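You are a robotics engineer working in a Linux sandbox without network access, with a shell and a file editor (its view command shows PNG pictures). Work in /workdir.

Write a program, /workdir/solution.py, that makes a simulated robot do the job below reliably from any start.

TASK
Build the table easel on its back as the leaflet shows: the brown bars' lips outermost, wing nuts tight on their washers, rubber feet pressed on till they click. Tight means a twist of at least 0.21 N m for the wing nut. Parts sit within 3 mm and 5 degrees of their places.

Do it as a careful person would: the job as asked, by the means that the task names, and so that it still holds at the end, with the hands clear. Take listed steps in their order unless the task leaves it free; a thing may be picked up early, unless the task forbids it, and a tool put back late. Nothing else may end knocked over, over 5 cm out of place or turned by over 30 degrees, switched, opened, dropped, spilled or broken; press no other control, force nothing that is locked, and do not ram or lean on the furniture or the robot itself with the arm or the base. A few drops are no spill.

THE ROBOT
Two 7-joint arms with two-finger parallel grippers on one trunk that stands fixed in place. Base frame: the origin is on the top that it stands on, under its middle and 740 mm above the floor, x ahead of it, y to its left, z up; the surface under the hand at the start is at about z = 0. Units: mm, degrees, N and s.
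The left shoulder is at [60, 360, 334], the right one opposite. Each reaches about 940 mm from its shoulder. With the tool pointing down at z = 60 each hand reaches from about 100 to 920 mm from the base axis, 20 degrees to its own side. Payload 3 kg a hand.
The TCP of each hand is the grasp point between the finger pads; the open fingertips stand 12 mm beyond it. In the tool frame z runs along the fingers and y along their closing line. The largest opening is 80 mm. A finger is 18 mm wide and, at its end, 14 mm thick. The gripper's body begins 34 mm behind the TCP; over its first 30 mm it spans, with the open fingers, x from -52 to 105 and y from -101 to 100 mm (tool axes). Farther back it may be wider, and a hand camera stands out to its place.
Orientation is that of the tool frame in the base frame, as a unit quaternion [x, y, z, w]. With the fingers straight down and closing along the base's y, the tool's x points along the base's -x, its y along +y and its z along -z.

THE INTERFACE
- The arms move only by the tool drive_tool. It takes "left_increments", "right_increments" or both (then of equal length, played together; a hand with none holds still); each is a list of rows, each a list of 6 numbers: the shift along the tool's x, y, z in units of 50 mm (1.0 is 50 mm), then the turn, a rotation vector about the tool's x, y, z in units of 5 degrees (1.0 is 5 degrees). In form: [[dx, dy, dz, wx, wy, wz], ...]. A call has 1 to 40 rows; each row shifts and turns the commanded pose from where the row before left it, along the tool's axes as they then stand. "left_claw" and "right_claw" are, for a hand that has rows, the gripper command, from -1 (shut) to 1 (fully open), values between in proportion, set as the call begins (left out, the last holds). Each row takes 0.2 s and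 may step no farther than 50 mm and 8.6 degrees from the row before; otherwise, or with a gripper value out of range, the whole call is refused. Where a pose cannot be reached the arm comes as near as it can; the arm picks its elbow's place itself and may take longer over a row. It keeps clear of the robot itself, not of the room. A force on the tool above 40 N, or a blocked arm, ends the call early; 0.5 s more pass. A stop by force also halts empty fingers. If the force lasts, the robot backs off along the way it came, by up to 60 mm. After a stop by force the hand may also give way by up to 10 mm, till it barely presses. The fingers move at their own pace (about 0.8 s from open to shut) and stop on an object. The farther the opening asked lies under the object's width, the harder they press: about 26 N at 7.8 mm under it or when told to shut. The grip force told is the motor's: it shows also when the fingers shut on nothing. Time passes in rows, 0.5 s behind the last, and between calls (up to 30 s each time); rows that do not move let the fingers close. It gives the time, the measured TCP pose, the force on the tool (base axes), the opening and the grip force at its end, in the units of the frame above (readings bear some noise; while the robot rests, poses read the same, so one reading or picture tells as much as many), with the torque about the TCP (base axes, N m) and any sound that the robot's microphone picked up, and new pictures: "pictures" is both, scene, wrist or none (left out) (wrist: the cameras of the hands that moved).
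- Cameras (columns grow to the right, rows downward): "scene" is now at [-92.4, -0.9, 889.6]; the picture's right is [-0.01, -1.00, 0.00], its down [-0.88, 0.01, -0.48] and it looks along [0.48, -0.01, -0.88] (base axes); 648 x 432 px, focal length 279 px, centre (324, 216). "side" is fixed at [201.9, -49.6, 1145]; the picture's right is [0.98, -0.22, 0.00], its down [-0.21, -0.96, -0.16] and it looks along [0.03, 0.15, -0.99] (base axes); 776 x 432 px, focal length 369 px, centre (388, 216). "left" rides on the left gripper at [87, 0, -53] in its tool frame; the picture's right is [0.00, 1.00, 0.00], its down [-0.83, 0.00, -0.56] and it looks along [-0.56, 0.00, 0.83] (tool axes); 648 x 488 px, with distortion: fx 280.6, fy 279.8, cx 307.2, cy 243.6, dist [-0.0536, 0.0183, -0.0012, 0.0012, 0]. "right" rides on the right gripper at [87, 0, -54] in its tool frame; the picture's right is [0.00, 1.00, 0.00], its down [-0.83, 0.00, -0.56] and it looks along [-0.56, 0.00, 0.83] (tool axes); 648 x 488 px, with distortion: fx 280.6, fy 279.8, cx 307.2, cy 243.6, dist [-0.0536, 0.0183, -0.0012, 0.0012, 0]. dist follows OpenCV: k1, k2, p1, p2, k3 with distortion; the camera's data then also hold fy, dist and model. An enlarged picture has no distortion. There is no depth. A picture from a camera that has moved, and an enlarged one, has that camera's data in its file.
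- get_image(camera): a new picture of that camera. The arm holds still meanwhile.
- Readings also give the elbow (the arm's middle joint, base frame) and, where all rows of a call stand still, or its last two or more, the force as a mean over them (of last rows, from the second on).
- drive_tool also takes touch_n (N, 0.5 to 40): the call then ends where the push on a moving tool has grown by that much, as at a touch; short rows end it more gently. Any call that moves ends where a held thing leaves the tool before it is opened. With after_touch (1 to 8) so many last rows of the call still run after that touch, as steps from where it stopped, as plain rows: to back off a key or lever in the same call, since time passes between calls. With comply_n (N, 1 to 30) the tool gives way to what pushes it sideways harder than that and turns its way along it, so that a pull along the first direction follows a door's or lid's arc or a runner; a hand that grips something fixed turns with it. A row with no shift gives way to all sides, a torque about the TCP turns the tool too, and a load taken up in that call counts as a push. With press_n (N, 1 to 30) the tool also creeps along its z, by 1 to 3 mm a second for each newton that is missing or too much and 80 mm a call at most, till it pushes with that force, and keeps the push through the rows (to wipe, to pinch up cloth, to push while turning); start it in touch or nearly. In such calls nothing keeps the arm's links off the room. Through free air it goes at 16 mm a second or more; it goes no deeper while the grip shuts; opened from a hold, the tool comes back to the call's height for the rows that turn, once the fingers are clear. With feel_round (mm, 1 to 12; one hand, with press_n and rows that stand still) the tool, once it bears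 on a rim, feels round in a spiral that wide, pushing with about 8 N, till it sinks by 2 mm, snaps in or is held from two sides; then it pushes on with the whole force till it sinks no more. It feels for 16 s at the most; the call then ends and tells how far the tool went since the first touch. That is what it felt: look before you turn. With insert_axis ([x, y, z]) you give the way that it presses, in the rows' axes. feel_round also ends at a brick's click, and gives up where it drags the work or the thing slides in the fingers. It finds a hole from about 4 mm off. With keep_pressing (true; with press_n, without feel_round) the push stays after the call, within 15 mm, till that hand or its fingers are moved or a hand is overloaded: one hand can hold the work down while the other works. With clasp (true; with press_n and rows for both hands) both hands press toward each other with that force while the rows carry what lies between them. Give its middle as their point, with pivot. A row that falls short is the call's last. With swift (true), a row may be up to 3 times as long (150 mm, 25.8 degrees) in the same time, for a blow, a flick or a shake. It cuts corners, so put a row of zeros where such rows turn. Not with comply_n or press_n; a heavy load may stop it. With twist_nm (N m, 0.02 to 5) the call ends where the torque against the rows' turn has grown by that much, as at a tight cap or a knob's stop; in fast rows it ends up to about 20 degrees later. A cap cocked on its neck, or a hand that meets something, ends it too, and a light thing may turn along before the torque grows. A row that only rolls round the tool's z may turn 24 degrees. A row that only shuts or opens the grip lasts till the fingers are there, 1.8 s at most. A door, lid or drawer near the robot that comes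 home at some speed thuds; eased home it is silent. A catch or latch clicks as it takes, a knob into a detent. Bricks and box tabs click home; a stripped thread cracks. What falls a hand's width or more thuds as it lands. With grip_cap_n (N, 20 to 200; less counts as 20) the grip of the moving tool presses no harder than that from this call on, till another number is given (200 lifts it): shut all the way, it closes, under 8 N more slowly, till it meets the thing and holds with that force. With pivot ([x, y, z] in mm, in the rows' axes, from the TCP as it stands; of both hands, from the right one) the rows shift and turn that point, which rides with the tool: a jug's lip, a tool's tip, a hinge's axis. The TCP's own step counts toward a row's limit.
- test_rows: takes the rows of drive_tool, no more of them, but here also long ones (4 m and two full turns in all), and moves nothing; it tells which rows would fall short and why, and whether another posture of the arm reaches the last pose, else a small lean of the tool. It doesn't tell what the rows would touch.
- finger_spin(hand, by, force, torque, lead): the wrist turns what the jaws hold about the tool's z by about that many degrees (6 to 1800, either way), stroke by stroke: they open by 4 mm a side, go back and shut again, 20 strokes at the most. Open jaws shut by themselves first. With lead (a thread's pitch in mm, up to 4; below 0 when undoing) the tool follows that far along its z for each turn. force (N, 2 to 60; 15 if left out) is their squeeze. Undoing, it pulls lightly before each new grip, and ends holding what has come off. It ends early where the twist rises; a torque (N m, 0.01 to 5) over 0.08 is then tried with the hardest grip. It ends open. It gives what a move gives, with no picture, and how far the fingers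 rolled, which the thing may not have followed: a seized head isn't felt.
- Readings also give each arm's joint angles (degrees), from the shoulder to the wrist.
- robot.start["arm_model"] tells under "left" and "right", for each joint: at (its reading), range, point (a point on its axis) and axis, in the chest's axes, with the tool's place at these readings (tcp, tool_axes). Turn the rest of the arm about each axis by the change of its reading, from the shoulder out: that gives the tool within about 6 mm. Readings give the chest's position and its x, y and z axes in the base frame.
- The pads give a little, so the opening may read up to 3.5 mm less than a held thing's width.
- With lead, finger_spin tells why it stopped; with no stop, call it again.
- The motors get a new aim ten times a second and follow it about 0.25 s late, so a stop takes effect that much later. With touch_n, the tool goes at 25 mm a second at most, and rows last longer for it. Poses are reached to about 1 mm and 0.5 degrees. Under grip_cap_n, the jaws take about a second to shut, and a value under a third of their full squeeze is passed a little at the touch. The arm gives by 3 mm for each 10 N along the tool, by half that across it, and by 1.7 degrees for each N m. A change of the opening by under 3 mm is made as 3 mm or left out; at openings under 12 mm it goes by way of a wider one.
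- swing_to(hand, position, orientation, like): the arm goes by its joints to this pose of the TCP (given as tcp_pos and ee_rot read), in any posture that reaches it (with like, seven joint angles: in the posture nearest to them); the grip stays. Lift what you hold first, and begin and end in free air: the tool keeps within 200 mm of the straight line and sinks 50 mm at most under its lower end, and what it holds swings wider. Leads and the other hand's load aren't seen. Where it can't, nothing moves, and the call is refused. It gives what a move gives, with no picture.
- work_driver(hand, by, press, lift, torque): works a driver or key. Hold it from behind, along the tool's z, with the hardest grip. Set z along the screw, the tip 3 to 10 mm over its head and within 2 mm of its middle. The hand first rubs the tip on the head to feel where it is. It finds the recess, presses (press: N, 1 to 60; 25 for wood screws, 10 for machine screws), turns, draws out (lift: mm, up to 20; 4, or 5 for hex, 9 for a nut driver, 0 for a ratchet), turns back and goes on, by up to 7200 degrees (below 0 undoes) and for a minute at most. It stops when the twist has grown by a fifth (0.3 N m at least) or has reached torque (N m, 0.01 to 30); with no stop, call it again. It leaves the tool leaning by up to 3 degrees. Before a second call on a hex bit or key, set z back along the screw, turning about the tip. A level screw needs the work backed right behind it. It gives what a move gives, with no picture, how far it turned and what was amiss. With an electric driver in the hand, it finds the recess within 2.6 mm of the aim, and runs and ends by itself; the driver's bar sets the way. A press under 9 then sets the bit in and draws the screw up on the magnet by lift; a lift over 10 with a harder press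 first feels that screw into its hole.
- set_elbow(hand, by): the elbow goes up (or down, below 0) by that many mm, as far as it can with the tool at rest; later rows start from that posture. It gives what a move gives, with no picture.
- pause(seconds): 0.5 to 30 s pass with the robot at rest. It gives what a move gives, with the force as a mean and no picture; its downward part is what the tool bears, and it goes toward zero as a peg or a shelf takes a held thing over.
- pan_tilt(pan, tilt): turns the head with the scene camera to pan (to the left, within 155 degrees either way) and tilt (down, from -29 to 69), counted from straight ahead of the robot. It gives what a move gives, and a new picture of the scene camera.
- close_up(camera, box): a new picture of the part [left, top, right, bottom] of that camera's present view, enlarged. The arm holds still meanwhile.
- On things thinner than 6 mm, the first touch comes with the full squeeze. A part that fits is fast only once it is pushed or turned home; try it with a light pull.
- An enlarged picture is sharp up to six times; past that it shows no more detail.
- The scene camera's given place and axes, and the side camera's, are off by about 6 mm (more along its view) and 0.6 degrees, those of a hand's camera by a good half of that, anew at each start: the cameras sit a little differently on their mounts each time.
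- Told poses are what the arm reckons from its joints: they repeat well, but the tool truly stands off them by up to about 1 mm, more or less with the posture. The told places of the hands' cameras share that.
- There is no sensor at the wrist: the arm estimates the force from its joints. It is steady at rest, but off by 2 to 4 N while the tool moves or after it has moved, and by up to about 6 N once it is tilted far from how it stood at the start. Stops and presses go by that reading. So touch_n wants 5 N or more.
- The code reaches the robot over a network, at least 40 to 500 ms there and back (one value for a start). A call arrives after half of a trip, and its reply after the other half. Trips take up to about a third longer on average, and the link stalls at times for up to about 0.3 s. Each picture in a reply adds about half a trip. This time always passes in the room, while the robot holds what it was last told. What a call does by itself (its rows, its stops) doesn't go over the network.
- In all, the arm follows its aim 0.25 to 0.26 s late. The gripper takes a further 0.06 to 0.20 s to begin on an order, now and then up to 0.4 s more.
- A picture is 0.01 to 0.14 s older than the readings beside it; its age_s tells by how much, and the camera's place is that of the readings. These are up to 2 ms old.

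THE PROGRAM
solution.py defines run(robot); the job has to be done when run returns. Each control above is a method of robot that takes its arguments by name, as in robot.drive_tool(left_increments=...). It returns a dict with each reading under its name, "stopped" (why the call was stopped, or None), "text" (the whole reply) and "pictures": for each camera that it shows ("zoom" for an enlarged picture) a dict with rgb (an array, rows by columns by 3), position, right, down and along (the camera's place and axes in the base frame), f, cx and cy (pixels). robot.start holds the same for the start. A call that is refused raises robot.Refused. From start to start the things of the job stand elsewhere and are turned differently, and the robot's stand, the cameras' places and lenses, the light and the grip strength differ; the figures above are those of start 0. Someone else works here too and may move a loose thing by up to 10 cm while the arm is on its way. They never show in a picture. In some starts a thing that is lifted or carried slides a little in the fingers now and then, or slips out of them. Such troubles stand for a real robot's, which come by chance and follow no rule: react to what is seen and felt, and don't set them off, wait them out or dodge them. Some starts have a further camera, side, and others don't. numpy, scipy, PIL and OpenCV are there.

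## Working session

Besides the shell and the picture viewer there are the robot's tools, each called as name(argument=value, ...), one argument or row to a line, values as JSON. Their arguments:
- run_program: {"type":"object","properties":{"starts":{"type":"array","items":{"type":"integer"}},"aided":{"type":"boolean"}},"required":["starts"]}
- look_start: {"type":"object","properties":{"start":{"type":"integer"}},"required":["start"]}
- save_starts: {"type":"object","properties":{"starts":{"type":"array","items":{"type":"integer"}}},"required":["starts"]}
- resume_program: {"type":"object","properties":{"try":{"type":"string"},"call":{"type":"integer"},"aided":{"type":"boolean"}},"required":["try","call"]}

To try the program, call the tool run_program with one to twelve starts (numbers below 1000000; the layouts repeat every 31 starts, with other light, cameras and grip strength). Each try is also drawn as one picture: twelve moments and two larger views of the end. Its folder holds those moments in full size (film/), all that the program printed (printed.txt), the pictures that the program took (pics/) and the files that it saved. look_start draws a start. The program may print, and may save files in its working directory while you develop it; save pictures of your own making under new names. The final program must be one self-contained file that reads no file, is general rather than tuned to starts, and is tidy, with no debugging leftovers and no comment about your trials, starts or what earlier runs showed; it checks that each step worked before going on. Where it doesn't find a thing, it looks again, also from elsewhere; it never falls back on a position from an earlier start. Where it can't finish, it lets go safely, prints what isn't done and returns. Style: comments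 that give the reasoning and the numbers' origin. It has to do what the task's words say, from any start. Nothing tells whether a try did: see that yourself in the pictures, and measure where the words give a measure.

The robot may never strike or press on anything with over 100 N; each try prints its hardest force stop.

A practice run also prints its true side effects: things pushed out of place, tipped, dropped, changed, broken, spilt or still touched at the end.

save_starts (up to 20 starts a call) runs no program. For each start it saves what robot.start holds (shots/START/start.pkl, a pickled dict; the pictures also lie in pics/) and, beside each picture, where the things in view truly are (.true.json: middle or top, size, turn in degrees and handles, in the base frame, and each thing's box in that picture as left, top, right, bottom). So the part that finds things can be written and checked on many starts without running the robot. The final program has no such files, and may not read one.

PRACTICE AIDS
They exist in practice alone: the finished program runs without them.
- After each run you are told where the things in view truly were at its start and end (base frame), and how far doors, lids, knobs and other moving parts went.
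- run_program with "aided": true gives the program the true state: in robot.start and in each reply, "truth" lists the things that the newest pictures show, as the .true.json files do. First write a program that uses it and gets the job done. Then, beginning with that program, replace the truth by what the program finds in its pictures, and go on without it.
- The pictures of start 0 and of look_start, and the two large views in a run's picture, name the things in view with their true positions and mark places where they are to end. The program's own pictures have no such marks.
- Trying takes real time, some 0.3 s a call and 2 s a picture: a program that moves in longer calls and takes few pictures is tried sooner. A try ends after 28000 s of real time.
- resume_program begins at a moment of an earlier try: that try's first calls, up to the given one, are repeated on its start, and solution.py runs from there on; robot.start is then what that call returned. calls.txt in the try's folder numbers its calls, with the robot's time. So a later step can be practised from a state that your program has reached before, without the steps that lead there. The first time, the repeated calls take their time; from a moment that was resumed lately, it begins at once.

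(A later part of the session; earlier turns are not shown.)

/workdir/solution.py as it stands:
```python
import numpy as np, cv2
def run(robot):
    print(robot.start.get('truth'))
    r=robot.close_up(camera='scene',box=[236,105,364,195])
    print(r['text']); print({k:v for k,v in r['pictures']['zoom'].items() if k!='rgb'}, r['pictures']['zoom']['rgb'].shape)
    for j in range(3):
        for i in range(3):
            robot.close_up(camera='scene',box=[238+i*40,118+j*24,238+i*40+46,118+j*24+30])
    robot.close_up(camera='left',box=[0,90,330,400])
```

View /workdir/pics/leaf.png

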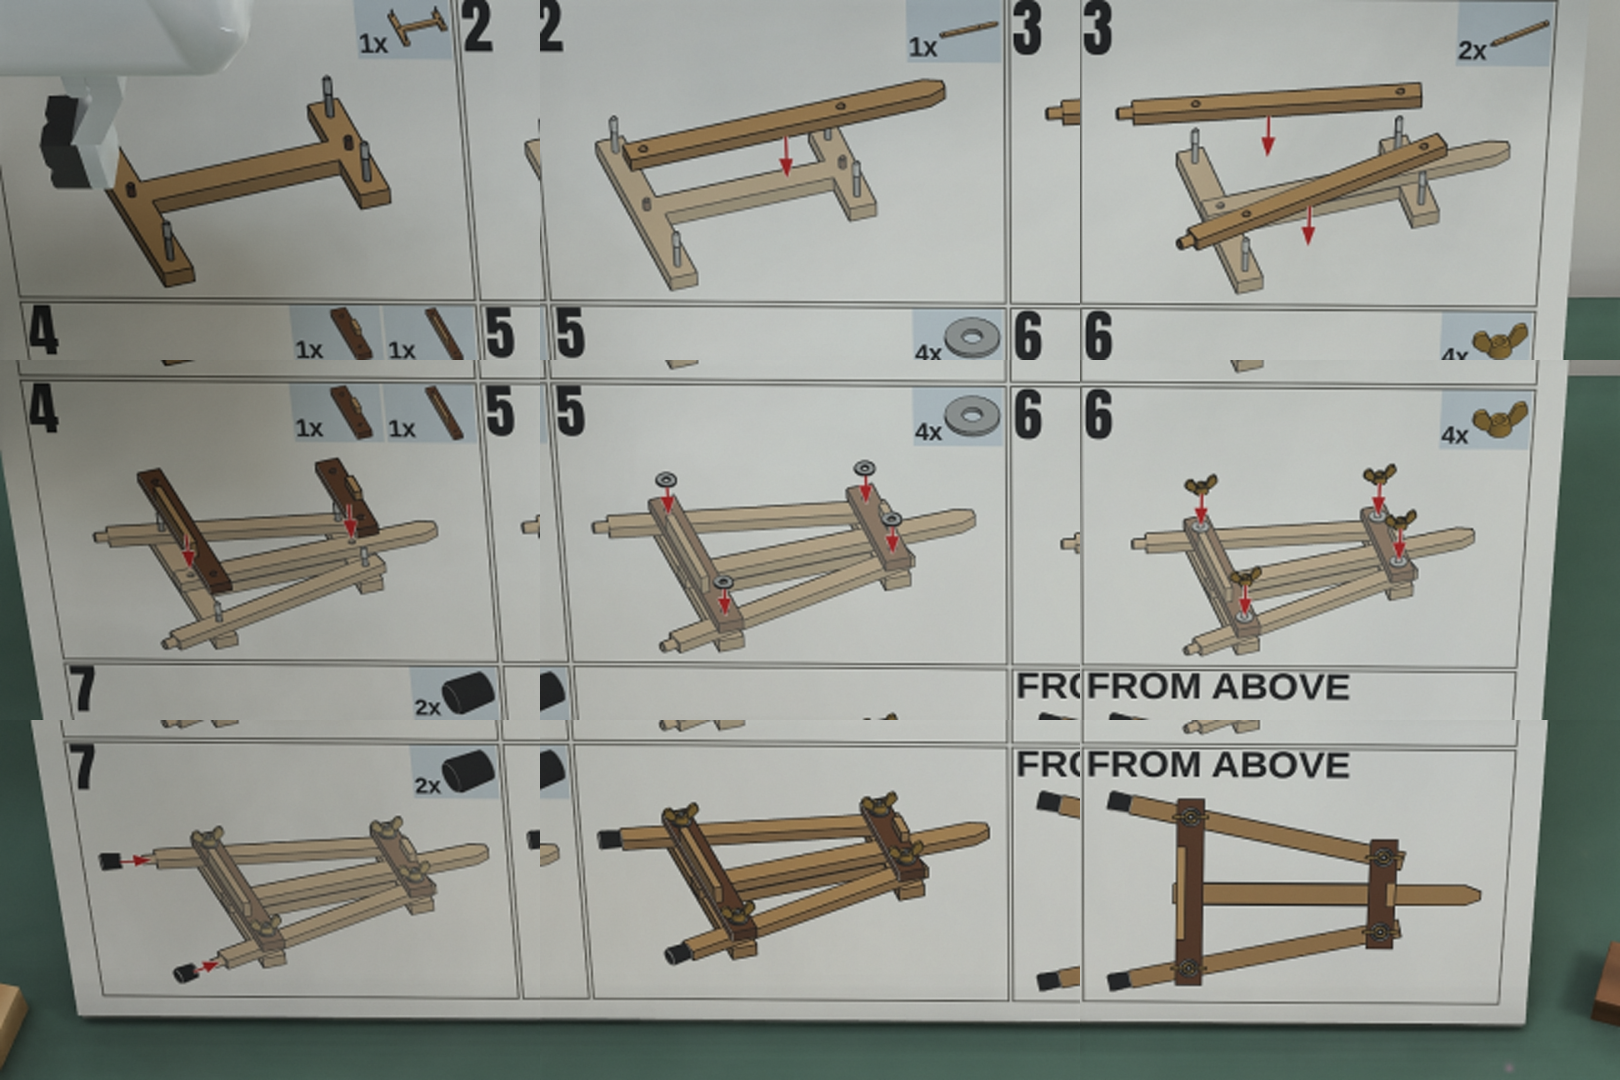

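```bash
cd /workdir; cat > lay.py <<'E'
import pickle,json,glob,numpy as np,cv2
def truth(i):
    out=[]
    for f in glob.glob(f'shots/{i}/pics/*.true.json'):
        for t in json.load(open(f))['things']:
            if not any(o['name']==t['name'] and o['centre']==t['centre'] for o in out): out.append(t)
    return out
if __name__=='__main__':
    ims=[]
    for i in range(31):
        s=pickle.load(open(f'shots/{i}/start.pkl','rb'))
        T=truth(i)
        print(i,list(s['pictures']),'head' if 'head pan, tilt' in s else '',np.round(s['left_tcp_pos']),np.round(s['right_tcp_pos']))
        print('    ',' | '.join(f"{t['name'].split()[-1]} {t['centre'][0]:.0f},{t['centre'][1]:.0f},{t['centre'][2]:.0f} y{t['yaw']:.0f}"+(f" t{t['tilt']}" if t['tilt'] and 'leg' not in t['name'] else '') for t in sorted(T,key=lambda t:t['name'])))
        im=np.full((330,480,3),255,np.uint8)
        P=lambda x,y:(int(240-y*0.27),int(270-x*0.33*0.82))
        for t in T:
            sx,sy,sz=t['size']
            if t['name']=='easel leg': sx,sy=266,18
            a=np.radians(t['yaw']);c=np.array(t['centre'][:2])
            R=np.array([[np.cos(a),-np.sin(a)],[np.sin(a),np.cos(a)]])
            pts=np.array([P(*(c+R@np.array([u*sx/2,v*sy/2]))) for u,v in((1,1),(1,-1),(-1,-1),(-1,1))])
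            col={'frame':(0,0,255),'leg':(0,150,200),'mast':(0,150,0),'nut':(0,200,200),'foot':(0,0,0),'board':(255,0,0),'leaflet':(150,150,150)}.get(t['name'].split()[-1],(30,60,120))
            cv2.polylines(im,[pts],True,col,1)
            cv2.line(im,P(*c),P(*(c+R@np.array([sx/2,0]))),col,1)
        for y in(360,-360): cv2.circle(im,P(60,y),22,(100,100,100),1)
        cv2.circle(im,P(0,0),12,(0,0,0),1)
        cv2.putText(im,str(i),(10,30),0,1,(255,0,0),2)
        ims.append(im[50:310])
        cv2.putText(ims[-1],str(i),(10,30),0,1,(255,0,0),2)
    ims.append(ims[0]*0)
    cv2.imwrite('pics/lay.png',np.vstack([np.hstack(ims[i:i+4]) for i in range(0,32,4)]))
E
python3 lay.py
```

```text
0 ['scene', 'right', 'left', 'side'] head [532. 273. 274.] [ 569. -265.  305.]
     ledge 419,-198,16 y-93 | frame 207,146,25 y-34 | leaflet 582,74,133 y-91 | leg 370,345,6 y-11 | leg 354,415,6 y3 | mast 413,478,6 y-170 | board 290,-220,9 y-90 | foot 102,-181,10 y97 | foot 187,-60,10 y169 | bar 482,-211,12 y-108 | nut 512,-343,9 y-103 | nut 450,-319,9 y-179 | nut 207,-368,9 y138
1 ['scene', 'right', 'left', 'side']  [516. -92. 345.] [ 379. -457.  314.]
     ledge 207,-436,16 y-3 | frame 240,-249,25 y-110 | leg 327,16,6 y5 | leg 237,64,6 y6 | mast 279,-47,6 y174 | washer 242,-492,18 y90 | washer 242,-544,18 y90 | washer 242,-596,18 y90 | washer 242,-648,18 y90 | foot 412,-410,10 y-157 | foot 192,-735,10 y50 | bar 422,-568,12 y111 | nut 445,-691,9 y86 | nut 138,-643,9 y47 | nut 392,-353,9 y121 | nut 535,-539,9 y-16
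2 ['scene', 'right', 'left', 'side']  [598. 228. 338.] [ 560. -234.  269.]
     ledge 432,-295,16 y-90 | frame 213,148,25 y-170 | leg 365,317,6 y2 | leg 272,377,6 y11 | mast 364,467,6 y0 | washer 253,-229,18 y89 | washer 252,-281,18 y89 | washer 251,-333,18 y89 | washer 249,-385,18 y89 | foot 290,-301,19 y-123 | foot 419,-15,10 y127 | bar 544,-264,12 y4 | nut 162,-268,9 y-121 | nut 187,-91,9 y148 | nut 308,-102,9 y178 | nut 44,-86,9 y137
3 ['scene', 'right', 'left', 'side']  [498. 451. 291.] [558. -45. 310.]
     ledge 423,-255,16 y102 | frame 245,217,25 y-9 | leg 269,361,6 y-1 | leg 285,471,6 y1 | mast 217,564,6 y20 | washer 242,-92,18 y90 | washer 242,-144,18 y90 | washer 242,-196,18 y90 | washer 242,-248,18 y90 | foot 336,-244,19 y-72 | foot 426,86,10 y146 | bar 242,28,12 y-169 | nut 375,10,9 y64 | nut 350,-337,9 y-30 | nut 564,-165,9 y53 | nut 87,-133,9 y70
4 ['scene', 'right', 'left', 'side']  [549. -31. 255.] [  69. -780.  297.]
     ledge 343,-626,16 y-90 | frame 298,-310,25 y0 | leg 350,-83,6 y-2 | leg 398,-14,6 y-3 | mast 251,-154,6 y4 | washer 158,-599,18 y101 | washer 168,-650,18 y101 | washer 178,-701,18 y101 | washer 188,-752,18 y101 | foot 355,-442,10 y3 | foot 252,-692,19 y-80 | bar 453,-753,12 y109 | nut 311,-814,9 y-45 | nut 142,-868,9 y89 | nut 516,-632,9 y76 | nut 285,-451,9 y117
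5 ['scene', 'right', 'left', 'side'] head [547. 117. 245.] [ 502. -286.  254.]
     ledge 534,-322,16 y-82 | frame 255,61,25 y-93 | leg 269,224,6 y-11 | leg 308,405,6 y20 | mast 341,513,6 y178 | washer 264,-134,18 y92 | washer 265,-186,18 y92 | washer 267,-238,18 y92 | washer 268,-290,18 y92 | foot 363,-91,8 y-171 t87 | foot 371,-153,19 y23 | bar 185,-425,12 y-23 | nut 422,-108,9 y137 | nut 103,-185,9 y70 | nut 455,-311,9 y18 | nut 47,-73,9 y-53
6 ['scene', 'right', 'left', 'side'] head [486. 210. 338.] [ 613. -230.  305.]
     ledge 368,-256,16 y90 | frame 212,180,25 y-21 | leg 319,406,6 y7 | leg 343,468,6 y-2 | mast 253,553,6 y-8 | washer 192,-92,18 y90 | washer 192,-144,18 y90 | washer 192,-196,18 y90 | washer 192,-248,18 y90 | foot 366,1,10 y86 | foot 280,-290,10 y104 | bar 96,-175,12 y-51 | nut 308,16,9 y-18 | nut 300,-72,18 y74 | nut 262,-367,9 y10 | nut 244,-187,18 y-146
7 ['scene', 'right', 'left', 'side']  [562. 342. 318.] [ 538. -116.  242.]
     ledge 420,-82,16 y-88 | frame 295,179,25 y-18 | leaflet 580,162,133 y-86 | leg 292,369,6 y-18 | leg 338,466,6 y7 | mast 227,525,6 y-177 | washer 242,-144,18 y90 | washer 242,-248,18 y90 | board 290,-170,9 y-90 | foot 197,18,10 y-98 | foot 485,-102,10 y144 | bar 437,-304,12 y-64 | nut 378,-184,5 y-110 t114 | nut 113,-91,9 y-161 | nut 166,-204,9 y-27 | nut 105,16,9 y-21
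8 ['scene', 'right', 'left', 'side']  [547. 121. 241.] [ 507. -331.  341.]
     ledge 416,-204,16 y-88 | frame 222,148,25 y58 | leg 400,372,6 y4 | leg 386,423,6 y0 | mast 428,505,6 y163 | washer 226,-202,18 y101 | washer 236,-253,18 y101 | washer 246,-305,18 y101 | washer 256,-356,18 y101 | foot 664,-189,10 y43 | foot 531,-170,10 y47 | bar 476,-239,12 y-98 | nut 356,-112,9 y73 | nut 446,-380,9 y84 | nut 295,-380,11 y118 t47 | nut 231,-91,9 y66
9 ['scene', 'right', 'left', 'side']  [490. 271. 276.] [ 624. -180.  321.]
     ledge 393,-177,16 y-89 | frame 224,160,25 y33 | leg 410,412,6 y5 | leg 377,471,6 y6 | mast 383,563,6 y-12 | washer 241,-135,18 y87 | washer 239,-187,18 y87 | washer 237,-239,18 y87 | washer 234,-291,18 y87 | foot 448,-248,10 y68 | foot 157,-168,10 y177 | bar 511,-240,12 y-69 | nut 340,-146,18 y-111 | nut 155,-81,9 y55 | nut 110,-149,9 y123 | nut 289,-47,9 y-73
10 ['scene', 'right', 'left', 'side']  [639. 208. 247.] [ 539. -275.  315.]
     ledge 409,-249,16 y96 | frame 236,155,25 y84 | leg 324,330,6 y4 | leg 335,378,6 y3 | mast 352,464,6 y-164 | washer 237,-189,18 y94 | washer 241,-241,18 y94 | washer 244,-293,18 y94 | washer 247,-345,18 y94 | foot 481,-293,10 y-31 | foot 519,-254,10 y5 | bar 205,-114,12 y-9 | nut 339,-248,18 y63 | nut 168,-398,9 y141 | nut 353,-61,9 y24 | nut 346,-411,9 y-117
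11 ['scene', 'right', 'left', 'side']  [664. -52. 250.] [  69. -780.  338.]
     ledge 416,-793,16 y-97 | frame 293,-427,25 y-20 | leg 442,-206,6 y5 | leg 345,-153,6 y5 | mast 464,-33,6 y152 | washer 228,-709,18 y92 | washer 230,-761,18 y92 | washer 232,-813,18 y92 | washer 235,-865,18 y92 | foot 132,-662,10 y-69 | foot 162,-813,10 y-4 | bar 549,-790,12 y-115 | nut 372,-619,9 y84 | nut 81,-574,9 y123 | nut 327,-903,5 y174 t114 | nut 185,-973,9 y156
12 ['scene', 'right', 'left', 'side']  [627. 194. 305.] [ 595. -301.  275.]
     ledge 408,-254,16 y-101 | frame 256,44,25 y177 | leg 226,232,6 y24 | leg 271,339,6 y1 | mast 336,449,6 y20 | washer 217,-142,18 y96 | washer 223,-194,18 y96 | washer 228,-246,18 y96 | washer 234,-297,18 y96 | foot 517,-309,10 y-129 | foot 415,-20,10 y34 | bar 618,-295,12 y-16 | nut 308,-233,18 y153 | nut 260,-98,9 y28 | nut 138,-86,9 y132 | nut 286,-430,9 y98
13 ['scene', 'right', 'left', 'side']  [570.  -3. 291.] [ 387. -433.  263.]
     ledge 551,-655,16 y90 | frame 327,-255,25 y-90 | leg 300,-10,6 y1 | leg 429,93,6 y-13 | mast 304,-97,6 y-176 | washer 279,-464,18 y85 | washer 274,-516,18 y85 | washer 270,-567,18 y85 | washer 266,-619,18 y85 | foot 208,-292,10 y72 | foot 173,-715,10 y165 | bar 450,-656,12 y-73 | nut 345,-568,18 y-146 | nut 402,-405,9 y21 | nut 434,-457,9 y-36 | nut 175,-471,9 y101
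14 ['scene', 'right', 'left', 'side']  [568.  93. 310.] [ 488. -310.  312.]
     ledge 51,-182,16 y-88 | frame 221,85,25 y81 | leg 468,316,6 y-1 | leg 354,365,6 y3 | mast 291,423,6 y-10 | washer 267,-199,18 y97 | washer 274,-250,18 y97 | washer 280,-302,18 y97 | washer 287,-354,18 y97 | foot 317,-124,10 y-57 | foot 184,-155,10 y25 | bar 543,-268,12 y9 | nut 401,-353,18 y21 | nut 412,-266,5 y82 t114 | nut 443,-223,9 y94 | nut 322,-77,9 y-167
15 ['scene', 'right', 'left', 'side']  [551. 391. 281.] [679. -74. 292.]
     ledge 410,-160,16 y-88 | frame 232,93,25 y-92 | leaflet 577,135,133 y-83 | leg 286,378,6 y-6 | leg 410,473,6 y-3 | mast 274,590,6 y176 | foot 283,-312,10 y-87 | foot 363,-54,8 y162 t87 | bar 472,-178,12 y97 | nut 358,125,9 y41 | nut 127,-150,9 y-167 | nut 87,-44,9 y-15 | nut 29,-239,9 y39
16 ['scene', 'right', 'left', 'side']  [463. 320. 345.] [ 561. -185.  318.]
     ledge 243,7,16 y-149 | frame 337,221,25 y174 | leg 367,350,6 y1 | leg 359,408,6 y-6 | mast 395,496,6 y-9 | washer 242,-142,18 y90 | washer 242,-194,18 y90 | washer 242,-246,18 y90 | washer 242,-298,18 y90 | foot 423,-327,10 y-176 | foot 492,-173,10 y-171 | bar 597,-186,12 y-28 | nut 408,-289,9 y-5 | nut 378,-202,5 y-66 t114 | nut 366,9,9 y-100 | nut 172,-189,9 y-108
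17 ['scene', 'right', 'left', 'side']  [562. -70. 348.] [  69. -780.  312.]
     ledge 453,-792,16 y-69 | frame 269,-367,25 y-139 | leg 415,-193,6 y5 | leg 368,-114,6 y10 | mast 337,-37,6 y-177 | washer 242,-692,18 y90 | washer 242,-744,18 y90 | washer 242,-796,18 y90 | washer 242,-848,18 y90 | foot 435,-522,10 y170 | foot 107,-720,10 y-163 | bar 570,-784,12 y116 | nut 342,-763,18 y106 | nut 272,-626,9 y-118 | nut 74,-854,9 y101 | nut 291,-540,9 y68
18 ['scene', 'right', 'left', 'side']  [634. -64. 248.] [  69. -780.  245.]
     ledge 410,-871,16 y104 | frame 269,-374,25 y-175 | leg 305,-176,6 y6 | leg 422,-118,6 y-2 | mast 297,-28,6 y171 | washer 238,-666,18 y83 | washer 231,-718,18 y83 | washer 225,-770,18 y83 | washer 218,-821,18 y83 | foot 107,-531,10 y65 | foot 51,-722,10 y-107 | bar 503,-748,12 y-58 | nut 107,-643,9 y132 | nut 249,-913,9 y-92 | nut 330,-671,18 y-70 | nut 79,-781,9 y1
19 ['scene', 'right', 'left', 'side']  [500. 224. 339.] [ 695. -360.  241.]
     ledge 394,-87,16 y-75 | frame 206,189,25 y-14 | leg 306,359,6 y-5 | leg 371,417,6 y0 | mast 345,512,6 y19 | washer 174,-117,18 y107 | washer 189,-166,18 y107 | washer 205,-216,18 y107 | washer 220,-266,18 y107 | foot 265,-75,19 y-141 | foot 415,-273,10 y6 | bar 472,-218,12 y74 | nut 192,-375,9 y-65 | nut 384,-317,9 y-44 | nut 470,-321,9 y82 | nut 632,-174,9 y132
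20 ['scene', 'right', 'left', 'side']  [557. 185. 297.] [ 484. -176.  240.]
     ledge 579,-302,16 y101 | frame 257,140,25 y-61 | leg 318,309,6 y7 | leg 353,365,6 y7 | mast 426,447,6 y6 | washer 242,-192,18 y90 | washer 242,-244,18 y90 | washer 242,-296,18 y90 | washer 242,-348,18 y90 | foot 360,-58,10 y43 | foot 425,-28,10 y164 | bar 425,-271,12 y137 | nut 314,-480,9 y29 | nut 423,-183,9 y62 | nut 154,-231,9 y-67 | nut 242,-443,9 y-3
21 ['scene', 'right', 'left', 'side']  [556. -66. 343.] [ 406. -422.  342.]
     ledge 73,-518,16 y108 | frame 265,-162,25 y-5 | leg 338,17,6 y0 | leg 344,82,6 y-1 | mast 360,157,6 y-170 | washer 264,-500,18 y93 | washer 267,-552,18 y93 | washer 270,-604,18 y93 | washer 272,-656,18 y93 | foot 360,-295,10 y18 | foot 382,-656,19 y-146 | bar 426,-736,12 y-9 | nut 405,-211,9 y-2 | nut 518,-516,9 y-125 | nut 366,-380,9 y142 | nut 246,-291,9 y24
22 ['scene', 'right', 'left', 'side']  [483. -48. 259.] [ 386. -575.  338.]
     ledge 428,-401,16 y80 | frame 312,-41,25 y-38 | leg 354,210,6 y3 | leg 258,259,6 y8 | mast 210,145,6 y169 | washer 238,-297,18 y91 | washer 239,-349,18 y91 | washer 240,-401,18 y91 | washer 240,-453,18 y91 | foot 393,-261,10 y-26 | foot 266,-220,10 y-73 | bar 600,-379,12 y8 | nut 136,-518,9 y146 | nut 331,-440,18 y-40 | nut 180,-225,9 y28 | nut 340,-229,9 y-4
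23 ['scene', 'right', 'left', 'side']  [537. 243. 348.] [ 546. -302.  257.]
     ledge 292,-42,16 y9 | frame 261,152,25 y179 | leg 295,303,6 y-3 | leg 416,359,6 y5 | mast 416,432,6 y-7 | washer 250,-187,18 y110 | washer 268,-236,18 y110 | washer 286,-284,18 y110 | washer 304,-333,18 y110 | foot 490,-412,10 y165 | foot 357,-145,19 y-14 | bar 605,-236,12 y80 | nut 411,33,9 y95 | nut 394,-445,9 y-87 | nut 113,-144,9 y-133 | nut 380,-206,18 y-133
24 ['scene', 'right', 'left', 'side']  [542. 312. 299.] [ 608. -114.  343.]
     ledge 214,0,16 y-160 | frame 338,194,25 y-167 | leg 285,363,6 y7 | leg 328,447,6 y1 | mast 254,539,6 y165 | washer 242,-92,18 y90 | washer 242,-144,18 y90 | washer 242,-196,18 y90 | washer 242,-248,18 y90 | foot 404,-267,10 y11 | foot 147,-120,10 y13 | bar 507,-223,12 y-101 | nut 412,-109,9 y4 | nut 340,-18,9 y118 | nut 278,-253,18 y75 | nut 177,-268,9 y171
25 ['scene', 'right', 'left', 'side'] head [670.  29. 329.] [ 492. -428.  259.]Traceback (most recent call last):
  File "/workdir/lay.py", line 14, in <module>
    print('    ',' | '.join(f"{t['name'].split()[-1]} {t['centre'][0]:.0f},{t['centre'][1]:.0f},{t['centre'][2]:.0f} y{t['yaw']:.0f}"+(f" t{t['tilt']}" if t['tilt'] and 'leg' not in t['name'] else '') for t in sorted(T,key=lambda t:t['name'])))
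                 ~~~~~~~~~~^^^^^^^^^^^^^^^^^^^^^^^^^^^^^^^^^^^^^^^^^^^^^^^^^^^^^^^^^^^^^^^^^^^^^^^^^^^^^^^^^^^^^^^^^^^^^^^^^^^^^^^^^^^^^^^^^^^^^^^^^^^^^^^^^^^^^^^^^^^^^^^^^^^^^^^^^^^^^^^^^^^^^^^^^^^^^^^^^^^^^^^^^^^^^^^^^^^^^^^^^^^^^^^^^^^^^^^^
  File "/workdir/lay.py", line 14, in <genexpr>
    print('    ',' | '.join(f"{t['name'].split()[-1]} {t['centre'][0]:.0f},{t['centre'][1]:.0f},{t['centre'][2]:.0f} y{t['yaw']:.0f}"+(f" t{t['tilt']}" if t['tilt'] and 'leg' not in t['name'] else '') for t in sorted(T,key=lambda t:t['name'])))
                                                                                                                       ~^^^^^^^
KeyError: 'yaw'
```

View /workdir/pics/lay.png

```text
The path /workdir/pics/lay.png does not exist. Please provide a valid path.
```

```bash
cd /workdir; python3 - <<'E'
import re
s=open('lay.py').read()
s=s.replace("            if not any(o","            if 'yaw' not in t: print('NOYAW',i,t); continue\n            if not any(o")
open('lay.py','w').write(s)
E
python3 lay.py | sed -n '/^25 /,$p;/NOYAW/p' | sed 's/washer [^|]*| //g'
```

```text
NOYAW 25 {'name': 'light switch rocker', 'centre': [736.0, -636.0, 403.0], 'handles': [[737.0, -636.0, 383.0]], 'moves': 'turns', 'axis': [0.0, -1.0, 0.0], 'pivot': [737.0, -636.0, 403.0], 'now': 7.0, 'shut_open': [-7.0, 7.0]}
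NOYAW 25 {'name': 'second light switch rocker', 'centre': [736.0, -663.0, 403.0], 'handles': [[737.0, -663.0, 383.0]], 'moves': 'turns', 'axis': [0.0, -1.0, 0.0], 'pivot': [737.0, -663.0, 403.0], 'now': 7.0, 'shut_open': [-7.0, 7.0]}
NOYAW 25 {'name': 'light switch rocker', 'centre': [736.0, -636.0, 403.0], 'handles': [[737.0, -636.0, 383.0]], 'moves': 'turns', 'axis': [0.0, -1.0, 0.0], 'pivot': [737.0, -636.0, 403.0], 'now': 7.0, 'shut_open': [-7.0, 7.0], 'box': [516, 11, 531, 25]}
NOYAW 25 {'name': 'second light switch rocker', 'centre': [736.0, -663.0, 403.0], 'handles': [[737.0, -663.0, 383.0]], 'moves': 'turns', 'axis': [0.0, -1.0, 0.0], 'pivot': [737.0, -663.0, 403.0], 'now': 7.0, 'shut_open': [-7.0, 7.0], 'box': [523, 11, 541, 31]}
NOYAW 25 {'name': 'light switch rocker', 'centre': [736.0, -636.0, 403.0], 'handles': [[737.0, -636.0, 383.0]], 'moves': 'turns', 'axis': [0.0, -1.0, 0.0], 'pivot': [737.0, -636.0, 403.0], 'now': 7.0, 'shut_open': [-7.0, 7.0]}
NOYAW 25 {'name': 'second light switch rocker', 'centre': [736.0, -663.0, 403.0], 'handles': [[737.0, -663.0, 383.0]], 'moves': 'turns', 'axis': [0.0, -1.0, 0.0], 'pivot': [737.0, -663.0, 403.0], 'now': 7.0, 'shut_open': [-7.0, 7.0]}
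NOYAW 25 {'name': 'light switch rocker', 'centre': [736.0, -636.0, 403.0], 'handles': [[737.0, -636.0, 383.0]], 'moves': 'turns', 'axis': [0.0, -1.0, 0.0], 'pivot': [737.0, -636.0, 403.0], 'now': 7.0, 'shut_open': [-7.0, 7.0]}
NOYAW 25 {'name': 'second light switch rocker', 'centre': [736.0, -663.0, 403.0], 'handles': [[737.0, -663.0, 383.0]], 'moves': 'turns', 'axis': [0.0, -1.0, 0.0], 'pivot': [737.0, -663.0, 403.0], 'now': 7.0, 'shut_open': [-7.0, 7.0]}
25 ['scene', 'right', 'left', 'side'] head [670.  29. 329.] [ 492. -428.  259.]
     ledge 519,-327,16 y-43 | frame 265,35,25 y-178 | leaflet 509,21,133 y-90 | leg 246,202,6 y7 | leg 468,297,6 y19 | mast 490,476,6 y174 | board 290,-262,9 y-89 | foot 408,-326,10 y45 | foot 356,-256,19 y47 | bar 220,-452,12 y-78 | nut 537,-223,9 y77
26 ['scene', 'right', 'left', 'side']  [ 556. -107.  349.] [ 418. -439.  348.]
     ledge 397,-600,16 y95 | frame 213,-183,25 y75 | leg 416,-15,6 y13 | leg 303,56,6 y5 | mast 482,136,6 y14 | foot 82,-627,10 y-23 | foot 372,-379,10 y150 | bar 488,-585,12 y-103 | nut 314,-340,9 y-61 | nut 141,-543,9 y155 | nut 574,-625,9 y-31 | nut 349,-585,18 y84
27 ['scene', 'right', 'left', 'side']  [538. 156. 242.] [ 534. -369.  331.]
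     ledge 478,-289,16 y172 | frame 221,93,25 y-143 | leg 469,285,6 y9 | leg 282,349,6 y-5 | mast 388,490,6 y-3 | foot 479,-372,10 y-176 | foot 290,-84,10 y-68 | bar 123,-152,12 y-98 | nut 349,-275,18 y124 | nut 232,-131,9 y-62 | nut 422,-401,9 y41 | nut 334,-93,9 y-119
28 ['scene', 'right', 'left', 'side']  [666. 210. 334.] [ 509. -284.  348.]
     ledge 450,-265,16 y-82 | frame 230,108,25 y79 | leg 311,302,6 y-1 | leg 349,354,6 y-1 | mast 335,474,6 y165 | foot 272,-128,10 y121 | foot 376,-229,8 y97 t87 | bar 411,9,12 y-80 | nut 110,-218,9 y107 | nut 131,-141,9 y138 | nut 370,-180,11 y-19 t48 | nut 451,-403,9 y80
29 ['scene', 'right', 'left', 'side']  [ 549. -110.  311.] [  69. -780.  267.]
     ledge 501,-759,16 y174 | frame 262,-355,25 y8 | leg 396,-178,6 y2 | leg 348,-135,6 y5 | mast 242,-55,6 y164 | foot 150,-519,10 y5 | foot 256,-933,10 y160 | bar 349,-594,12 y82 | nut 324,-676,18 y-165 | nut 286,-580,9 y-178 | nut 410,-419,9 y115 | nut 409,-596,9 y95
30 ['scene', 'right', 'left', 'side']  [584. 104. 256.] [ 462. -273.  331.]
     ledge 425,-236,16 y-92 | frame 295,127,25 y-124 | leg 396,315,6 y7 | leg 319,400,6 y13 | mast 306,475,6 y6 | foot 199,-445,10 y-93 | foot 316,-441,10 y-93 | bar 514,-259,12 y179 | nut 374,-64,9 y-143 | nut 425,-65,9 y84 | nut 333,-106,9 y91 | nut 155,-243,9 y144
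```

View /workdir/pics/lay.png

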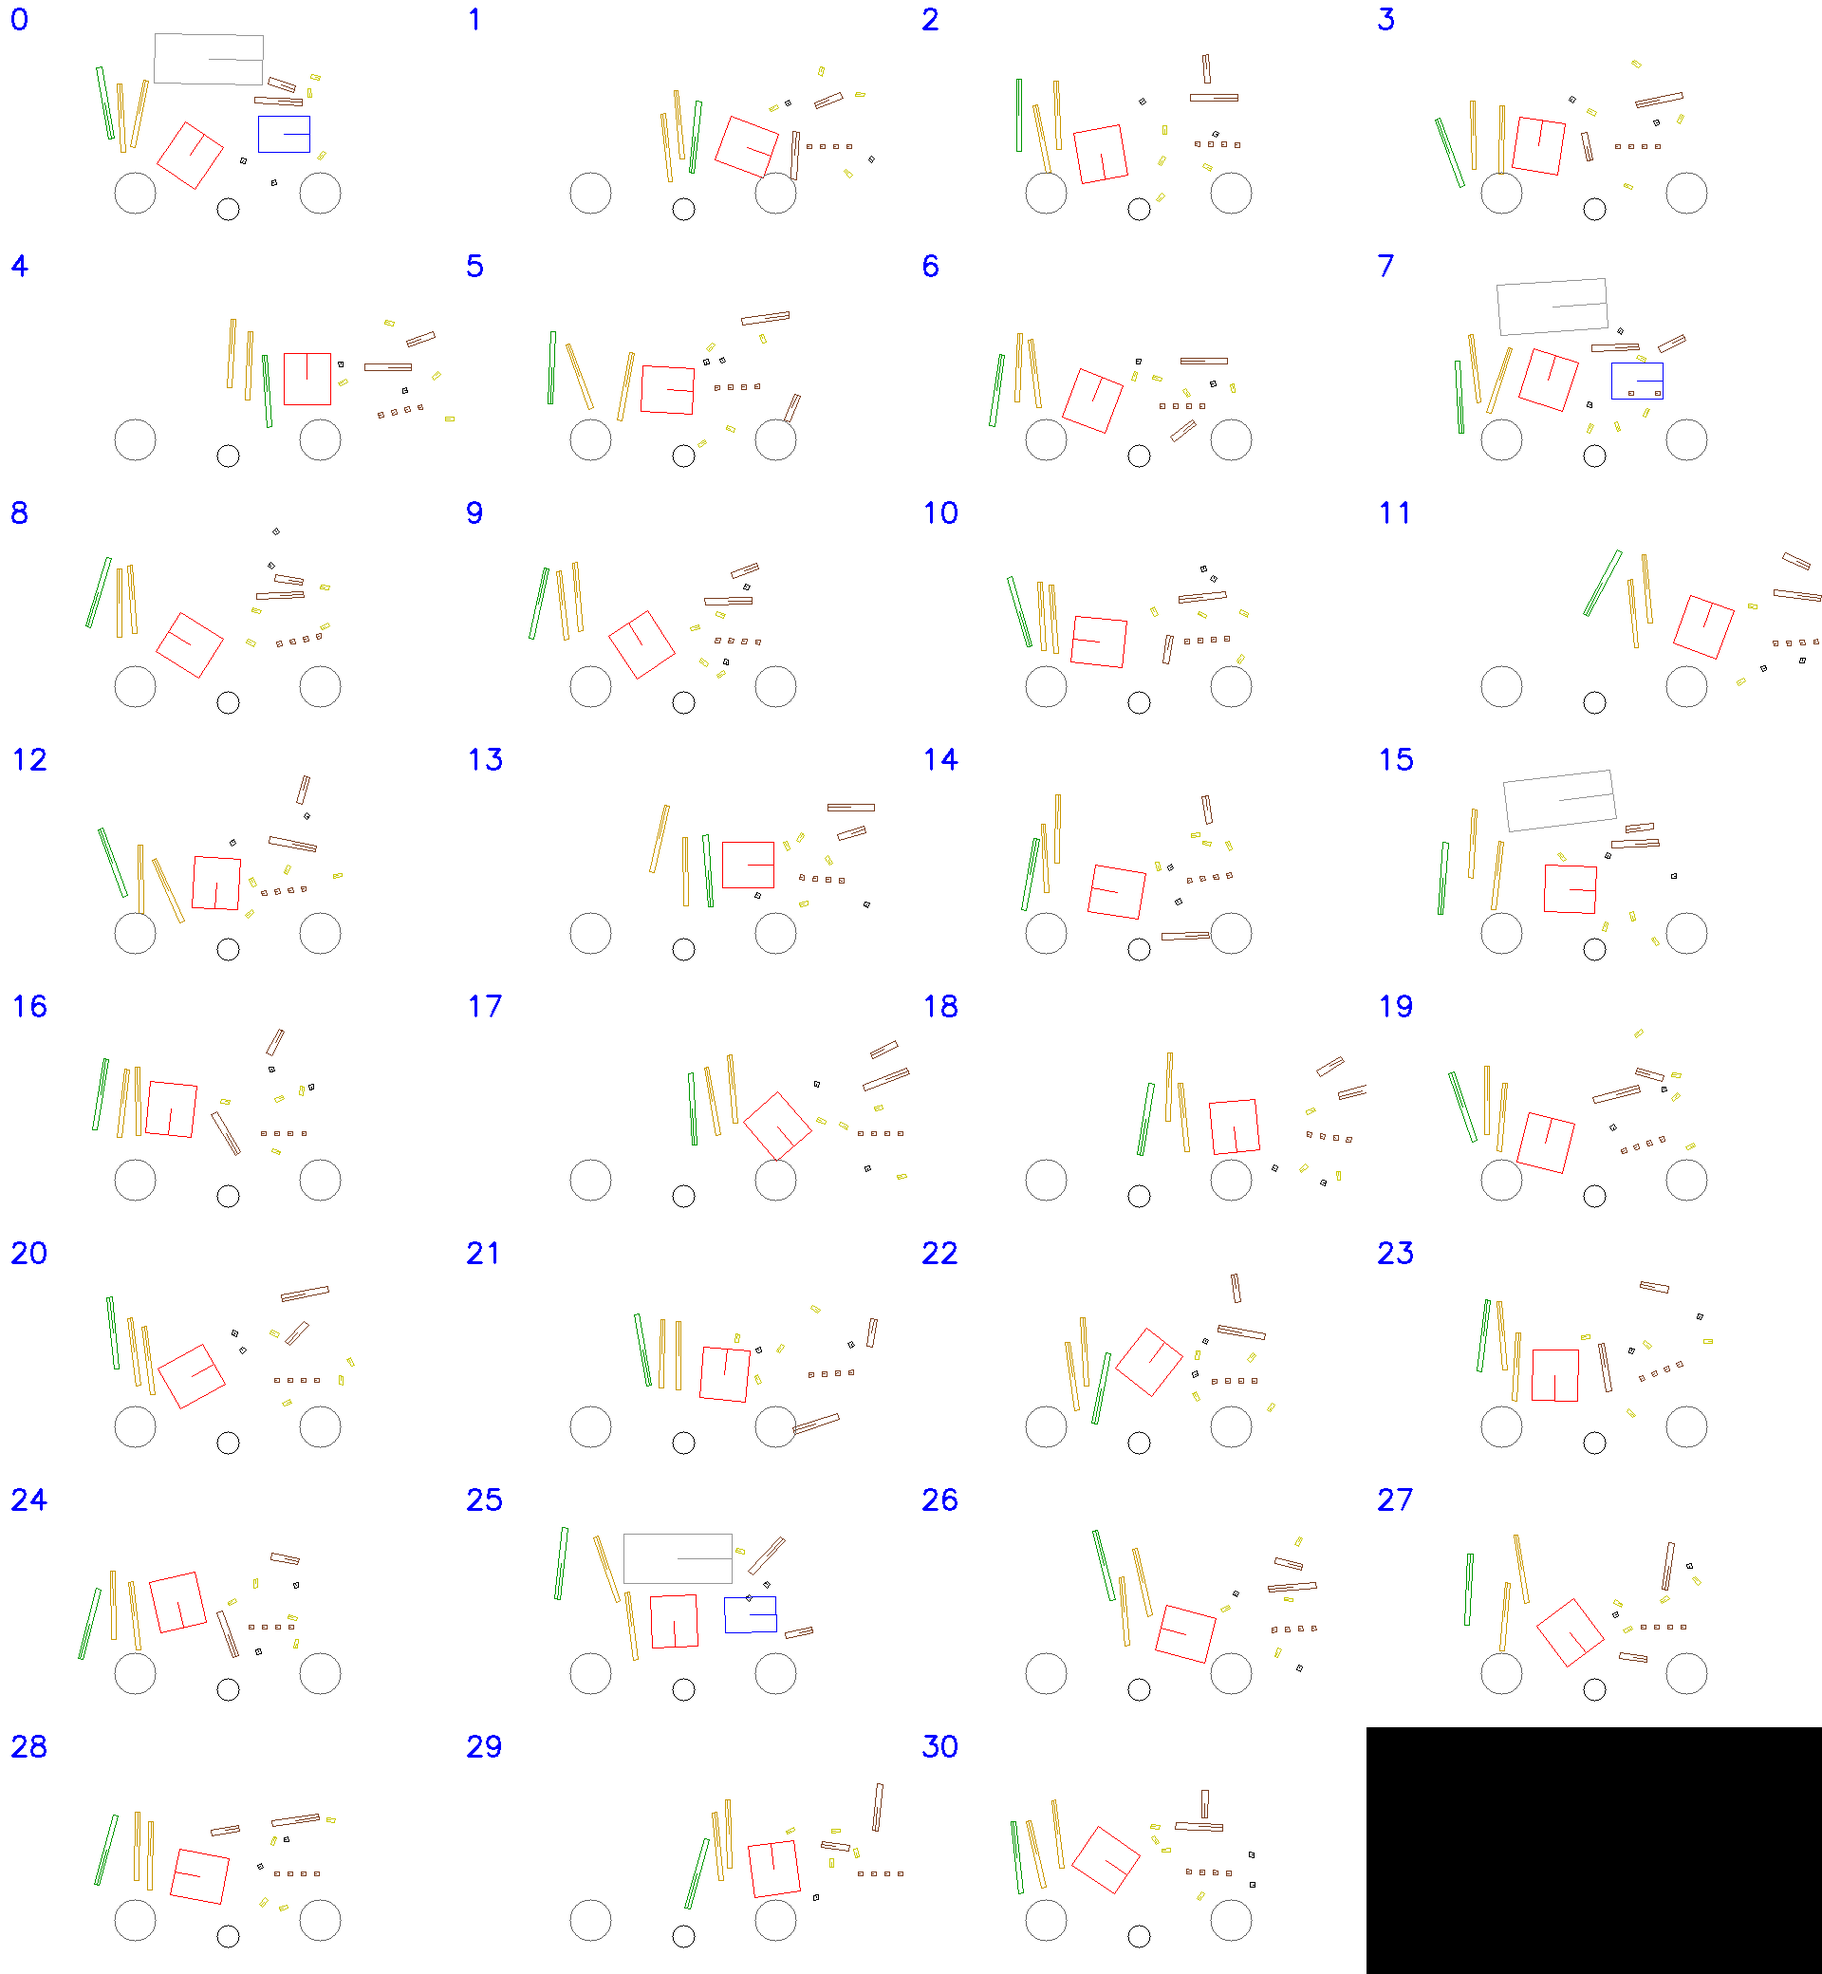

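```bash
cd /workdir; mkdir -p ex; cat > ex/base.py <<'E'
import numpy as np, cv2, time, pickle
from scipy.spatial.transform import Rotation as Rot
np.set_printoptions(precision=2,suppress=True,linewidth=200)
def down(yaw,tilt=0):
    # yaw: heading of the tool's +x (camera side); tilt>0: camera side goes up
    return (Rot.from_euler('z',yaw-180,degrees=True)*Rot.from_quat([0,1,0,0])*Rot.from_euler('y',tilt,degrees=True)).as_matrix()
class B:
    def __init__(s,robot): s.r=robot; s.last=robot.start; s.pics=[]
    def pose(s,h): return np.array(s.last[h+'_tcp_pos'],float),Rot.from_quat(s.last[h+'_ee_rot']).as_matrix()
    def rows(s,h,p,R,step=40,ang=8,n=None,frm=None):
        p0,R0=frm or s.pose(h); w=Rot.from_matrix(R0.T@R).as_rotvec(degrees=True)
        n=n or max(1,int(np.ceil(max(np.linalg.norm(p-p0)/step,np.linalg.norm(w)/ang))))
        return [list((R0@Rot.from_rotvec(w*i/n,degrees=True).as_matrix()).T@(p-p0)/n/50)+list(w/n/5) for i in range(n)]
    def drive(s,h,rows,claw=None,**k):
        a={h+'_increments':[[float(v) for v in r] for r in rows]}
        if claw is not None: a[h+'_claw']=claw
        s.last=s.r.drive_tool(**a,**k); return s.last
    def go(s,h,p,R=None,claw=None,step=40,ang=8,v=True,**k):
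        p=np.array(p,float); R=s.pose(h)[1] if R is None else R
        t=time.time(); r=s.drive(h,s.rows(h,p,R,step,ang),claw,**k)
        q,Q=s.pose(h)
        if v: print('go',h,p,'err',q-p,Rot.from_matrix(Q@R.T).as_rotvec(degrees=True),'F',r[h+'_force'],'t',r['t'],'stop',r['stopped'],'real %.1f'%(time.time()-t))
        return r
    def cam(s,h):
        p,R=s.pose(h); return p+R@np.array([87,0,-53.5]),R@np.array([[0,1,0],[-.828,0,-.561],[-.561,0,.828]]).T
    def zoom(s,h,P,half):
        c,C=s.cam(h); q=C.T@(np.array(P)-c); u=307+280*q[0]/q[2]; v=244+280*q[1]/q[2]; w=max(54,280*half/q[2])
        u=np.clip(u,w,648-w); v=np.clip(v,w*.75,488-w*.75)
        t=time.time(); r=s.r.close_up(camera=h,box=[int(u-w),int(v-w*.75),int(u+w),int(v+w*.75)])
        s.pics.append((h,dict(r['pictures']['zoom']),s.pose(h))); return r
    def aim(s,h,P,yaw,dist,tilt=0,**k):
        R=down(yaw,tilt); al=R@np.array([-.561,0,.828]); dn=R@np.array([-.828,0,-.561])
        d=al-0.3*dn; d/=np.linalg.norm(d)
        return s.go(h,np.array(P)-d*dist-R@np.array([87,0,-53.5]),R,**k)
E
cat > ex/e1.py <<'E'
def run(robot):
    b=B(robot)
    print(down(180,20))
    r=b.go('left',[380,273,300],down(180)); print(r['text'])
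    b.go('right',[380,-265,300],down(180))
    b.go('left',[300,200,300],down(180,-30),pictures='wrist')
    b.go('right',[300,-220,300],down(180,-30),pictures='wrist')
    b.aim('right',[419,-198,16],180,170,-10,pictures='wrist'); b.zoom('right',[419,-198,16],110)
    b.zoom('right',[482,-211,12],70)
    b.aim('right',[242,-220,16],180,150,pictures='wrist'); b.zoom('right',[242,-194,16],20); b.zoom('right',[242,-220,16],110)
    b.go('right',[242,-194,150],down(-90))
    b.aim('right',[242,-194,16],-90,130,20,pictures='wrist'); b.zoom('right',[242,-194,16],20)
    b.go('right',[200,-60,150],down(-90))
    b.aim('right',[187,-60,10],-90,130,pictures='wrist'); b.zoom('right',[187,-60,10],20)
    b.aim('right',[187,-60,10],-90,130,25,pictures='wrist'); b.zoom('right',[187,-60,10],20)
    b.go('right',[400,-320,150],down(-90))
    b.aim('right',[450,-319,9],-90,130,20,pictures='wrist'); b.zoom('right',[450,-319,9],20)
    b.aim('right',[450,-319,9],-90,130,-18,pictures='wrist'); b.zoom('right',[450,-319,9],20)
    b.go('right',[450,-319,150],down(180))
    b.aim('right',[450,-319,9],180,130,10,pictures='wrist'); b.zoom('right',[450,-319,9],20)
    b.go('right',[350,-319,250],down(180))
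    b.aim('left',[207,146,12],146,220,-15,pictures='wrist'); b.zoom('left',[207,146,12],130)
    a=np.radians(-34); ex=np.array([np.cos(a),np.sin(a),0]); ey=np.array([-np.sin(a),np.cos(a),0]); c=np.array([207,146,25.])
    b.aim('left',c+ex*88,146,140,15,pictures='wrist'); b.zoom('left',c+ex*88,55);  b.zoom('left',c+ex*88+ey*37,20); b.zoom('left',c+ex*88-[0,0,10],20)
    b.go('left',[380,400,200],down(90))
    b.aim('left',[380,410,6],90,220,-15,pictures='wrist'); b.zoom('left',[260,410,6],80); b.zoom('left',[490,410,6],80)
    pickle.dump(b.pics,open('zooms.pkl','wb'))
E
cat ex/base.py ex/e1.py > solution.py
```

```text
(no output)
```

run_program(
  starts=[0],
)

```text
start 0: the program ran to its end; ended at 48 s after 37 calls; force stops 0; side effects: none; picture: runs/004_start0/film.png
truly, at the start (base frame, mm): easel back frame middle [207.0, 146.0, 25.0], turned -34.0 degrees; easel leg middle [370.0, 345.0, 6.0], turned -11.0 degrees; easel leg middle [354.0, 415.0, 6.0], turned 3.0 degrees; easel mast middle [413.0, 478.0, 6.0], turned -170.0 degrees; canvas ledge middle [419.0, -198.0, 16.0], turned -93.0 degrees; top clamp bar middle [482.0, -211.0, 12.0], turned -108.0 degrees; wing nut middle [512.0, -343.0, 9.0], turned -103.0 degrees; wing nut middle [450.0, -319.0, 9.0], turned -179.0 degrees; wing nut middle [207.0, -368.0, 9.0], turned 138.0 degrees; rubber foot middle [102.0, -181.0, 10.0], turned 97.0 degrees; rubber foot middle [187.0, -60.0, 10.0], turned 169.0 degrees; easel leaflet middle [582.0, 74.0, 133.0], turned -91.0 degrees; fittings board middle [290.0, -220.0, 9.0], turned -90.0 degrees
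truly, at the end (base frame, mm): easel back frame middle [207.0, 146.0, 25.0], turned -34.0 degrees; easel leg middle [370.0, 345.0, 6.0], turned -11.0 degrees; easel leg middle [354.0, 415.0, 6.0], turned 3.0 degrees; easel mast middle [413.0, 478.0, 6.0], turned -170.0 degrees; canvas ledge middle [419.0, -198.0, 16.0], turned -93.0 degrees; top clamp bar middle [482.0, -211.0, 12.0], turned -108.0 degrees; easel washer middle [242.0, -142.0, 18.0], turned 90.0 degrees; easel washer middle [242.0, -194.0, 18.0], turned 90.0 degrees; easel washer middle [242.0, -246.0, 18.0], turned 90.0 degrees; easel washer middle [242.0, -298.0, 18.0], turned 90.0 degrees; wing nut middle [379.0, -18.0, 9.0], turned -94.0 degrees; wing nut middle [512.0, -343.0, 9.0], turned -103.0 degrees; wing nut middle [450.0, -319.0, 9.0], turned -179.0 degrees; wing nut middle [207.0, -368.0, 9.0], turned 138.0 degrees; rubber foot middle [102.0, -181.0, 10.0], turned 97.0 degrees; rubber foot middle [187.0, -60.0, 10.0], turned 169.0 degrees
, -0.1, 334.0]
chest axes: [[1.0, 0.0001, 0.0], [-0.0001, 1.0, 0.0], [0.0, 0.0, 1.0]]
head pan, tilt: [-0.8, 61.6]
go right [ 380. -265.  300.] err [-0.7 -0.6 -0.3] [ 0.   -0.23  0.  ] F [-0.6, 0.9, -1.1] t 3.2 stop None real 1.6
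go left [300. 200. 300.] err [9.6 7.5 0.9] [ 0.31  3.51 -0.27] F [1.0, 0.1, 1.9] t 5.5 stop None real 3.3
go right [ 300. -220.  300.] err [15.4 -8.2  0.6] [-0.3  5.4 -0.2] F [0.4, 0.4, -1.3] t 7.3 stop None real 3.1
go right [ 435.68 -198.    129.32] err [-27.58  -6.    37.78] [ 0.35 -2.86 -0.08] F [0.5, 0.5, -1.6] t 9.1 stop None real 2.7
go right [ 284.09 -220.    105.62] err [-0.59 -0.2  -0.82] [-0.11 -0.34  0.11] F [0.8, 0.3, -1.4] t 11.3 stop None real 2.6
go right [ 242. -194.  150.] err [ 29.4 -16.4 -29.6] [ -0.17  -0.   -59.73] F [0.3, 0.0, -1.5] t 13.7 stop None real 1.8
go right [ 242.   -124.69   65.84] err [  9.3  -24.71  15.46] [  5.08  -2.92 -17.01] F [0.8, -1.6, 1.4] t 15.6 stop None real 3.0
go right [200. -60. 150.] err [-0.3 -0.1  0.4] [ 0.08 -0.24 -0.  ] F [1.3, -0.1, -1.1] t 17.6 stop None real 1.4
go right [187.   -11.92  80.54] err [-0.2   0.22  0.16] [-0.    0.16 -0.16] F [0.8, -0.3, 0.7] t 20.0 stop None real 3.6
go right [187.    13.39  53.61] err [ 0.1  -0.09 -0.01] [-0.32 -0.32  0.07] F [0.4, -0.5, -0.3] t 22.3 stop None real 2.8
go right [ 400. -320.  150.] err [ 0.9 -0.1 -3.8] [ 0.4   0.24 -0.08] F [0.6, -1.0, -1.4] t 26.4 stop None real 3.3
go right [ 450.   -249.69   58.84] err [-0.9  -0.11 -0.14] [-0.19  0.28 -0.3 ] F [-0.1, -0.3, -0.3] t 28.4 stop None real 2.8
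go right [ 450.   -295.07   90.94] err [ 0.4  -1.03  0.36] [ 0.06 -0.2   0.21] F [1.2, -1.0, -0.9] t 31.5 stop None real 3.1
go right [ 450. -319.  150.] err [ 0.6 -0.1  0. ] [ 0.   -0.11  0.  ] F [0.4, 0.2, -1.8] t 35.1 stop None real 2.6
go right [ 509.6  -319.     70.12] err [-0.6  -0.2  -0.72] [ 0.24 -0.02  0.09] F [0.0, -0.3, 0.1] t 36.4 stop None real 2.5
go right [ 350. -319.  250.] err [0.  0.8 0. ] [-0.23 -0.11 -0.23] F [1.0, -0.1, -0.7] t 38.9 stop None real 1.8
go left [190.37 157.22 168.55] err [118.13  48.48 130.25] [ -3.1  -11.09  33.58] F [0.2, -0.5, 2.2] t 39.8 stop None real 1.8
go left [333.24  60.85  90.68] err [-1.94 -0.75  0.22] [-0.2   0.34 -0.34] F [0.1, 0.4, 1.5] t 42.3 stop None real 2.7
go left [380. 400. 200.] err [-0.8  1.4  1.3] [-0.41 -0.08 -0.32] F [-1.0, -3.2, 2.1] t 46.1 stop None real 2.1
go left [380.   430.06 162.55] err [ 1.   -0.56 -0.45] [ 0.46 -0.07  0.09] F [1.6, -2.8, 2.9] t 47.2 stop None real 2.6
```

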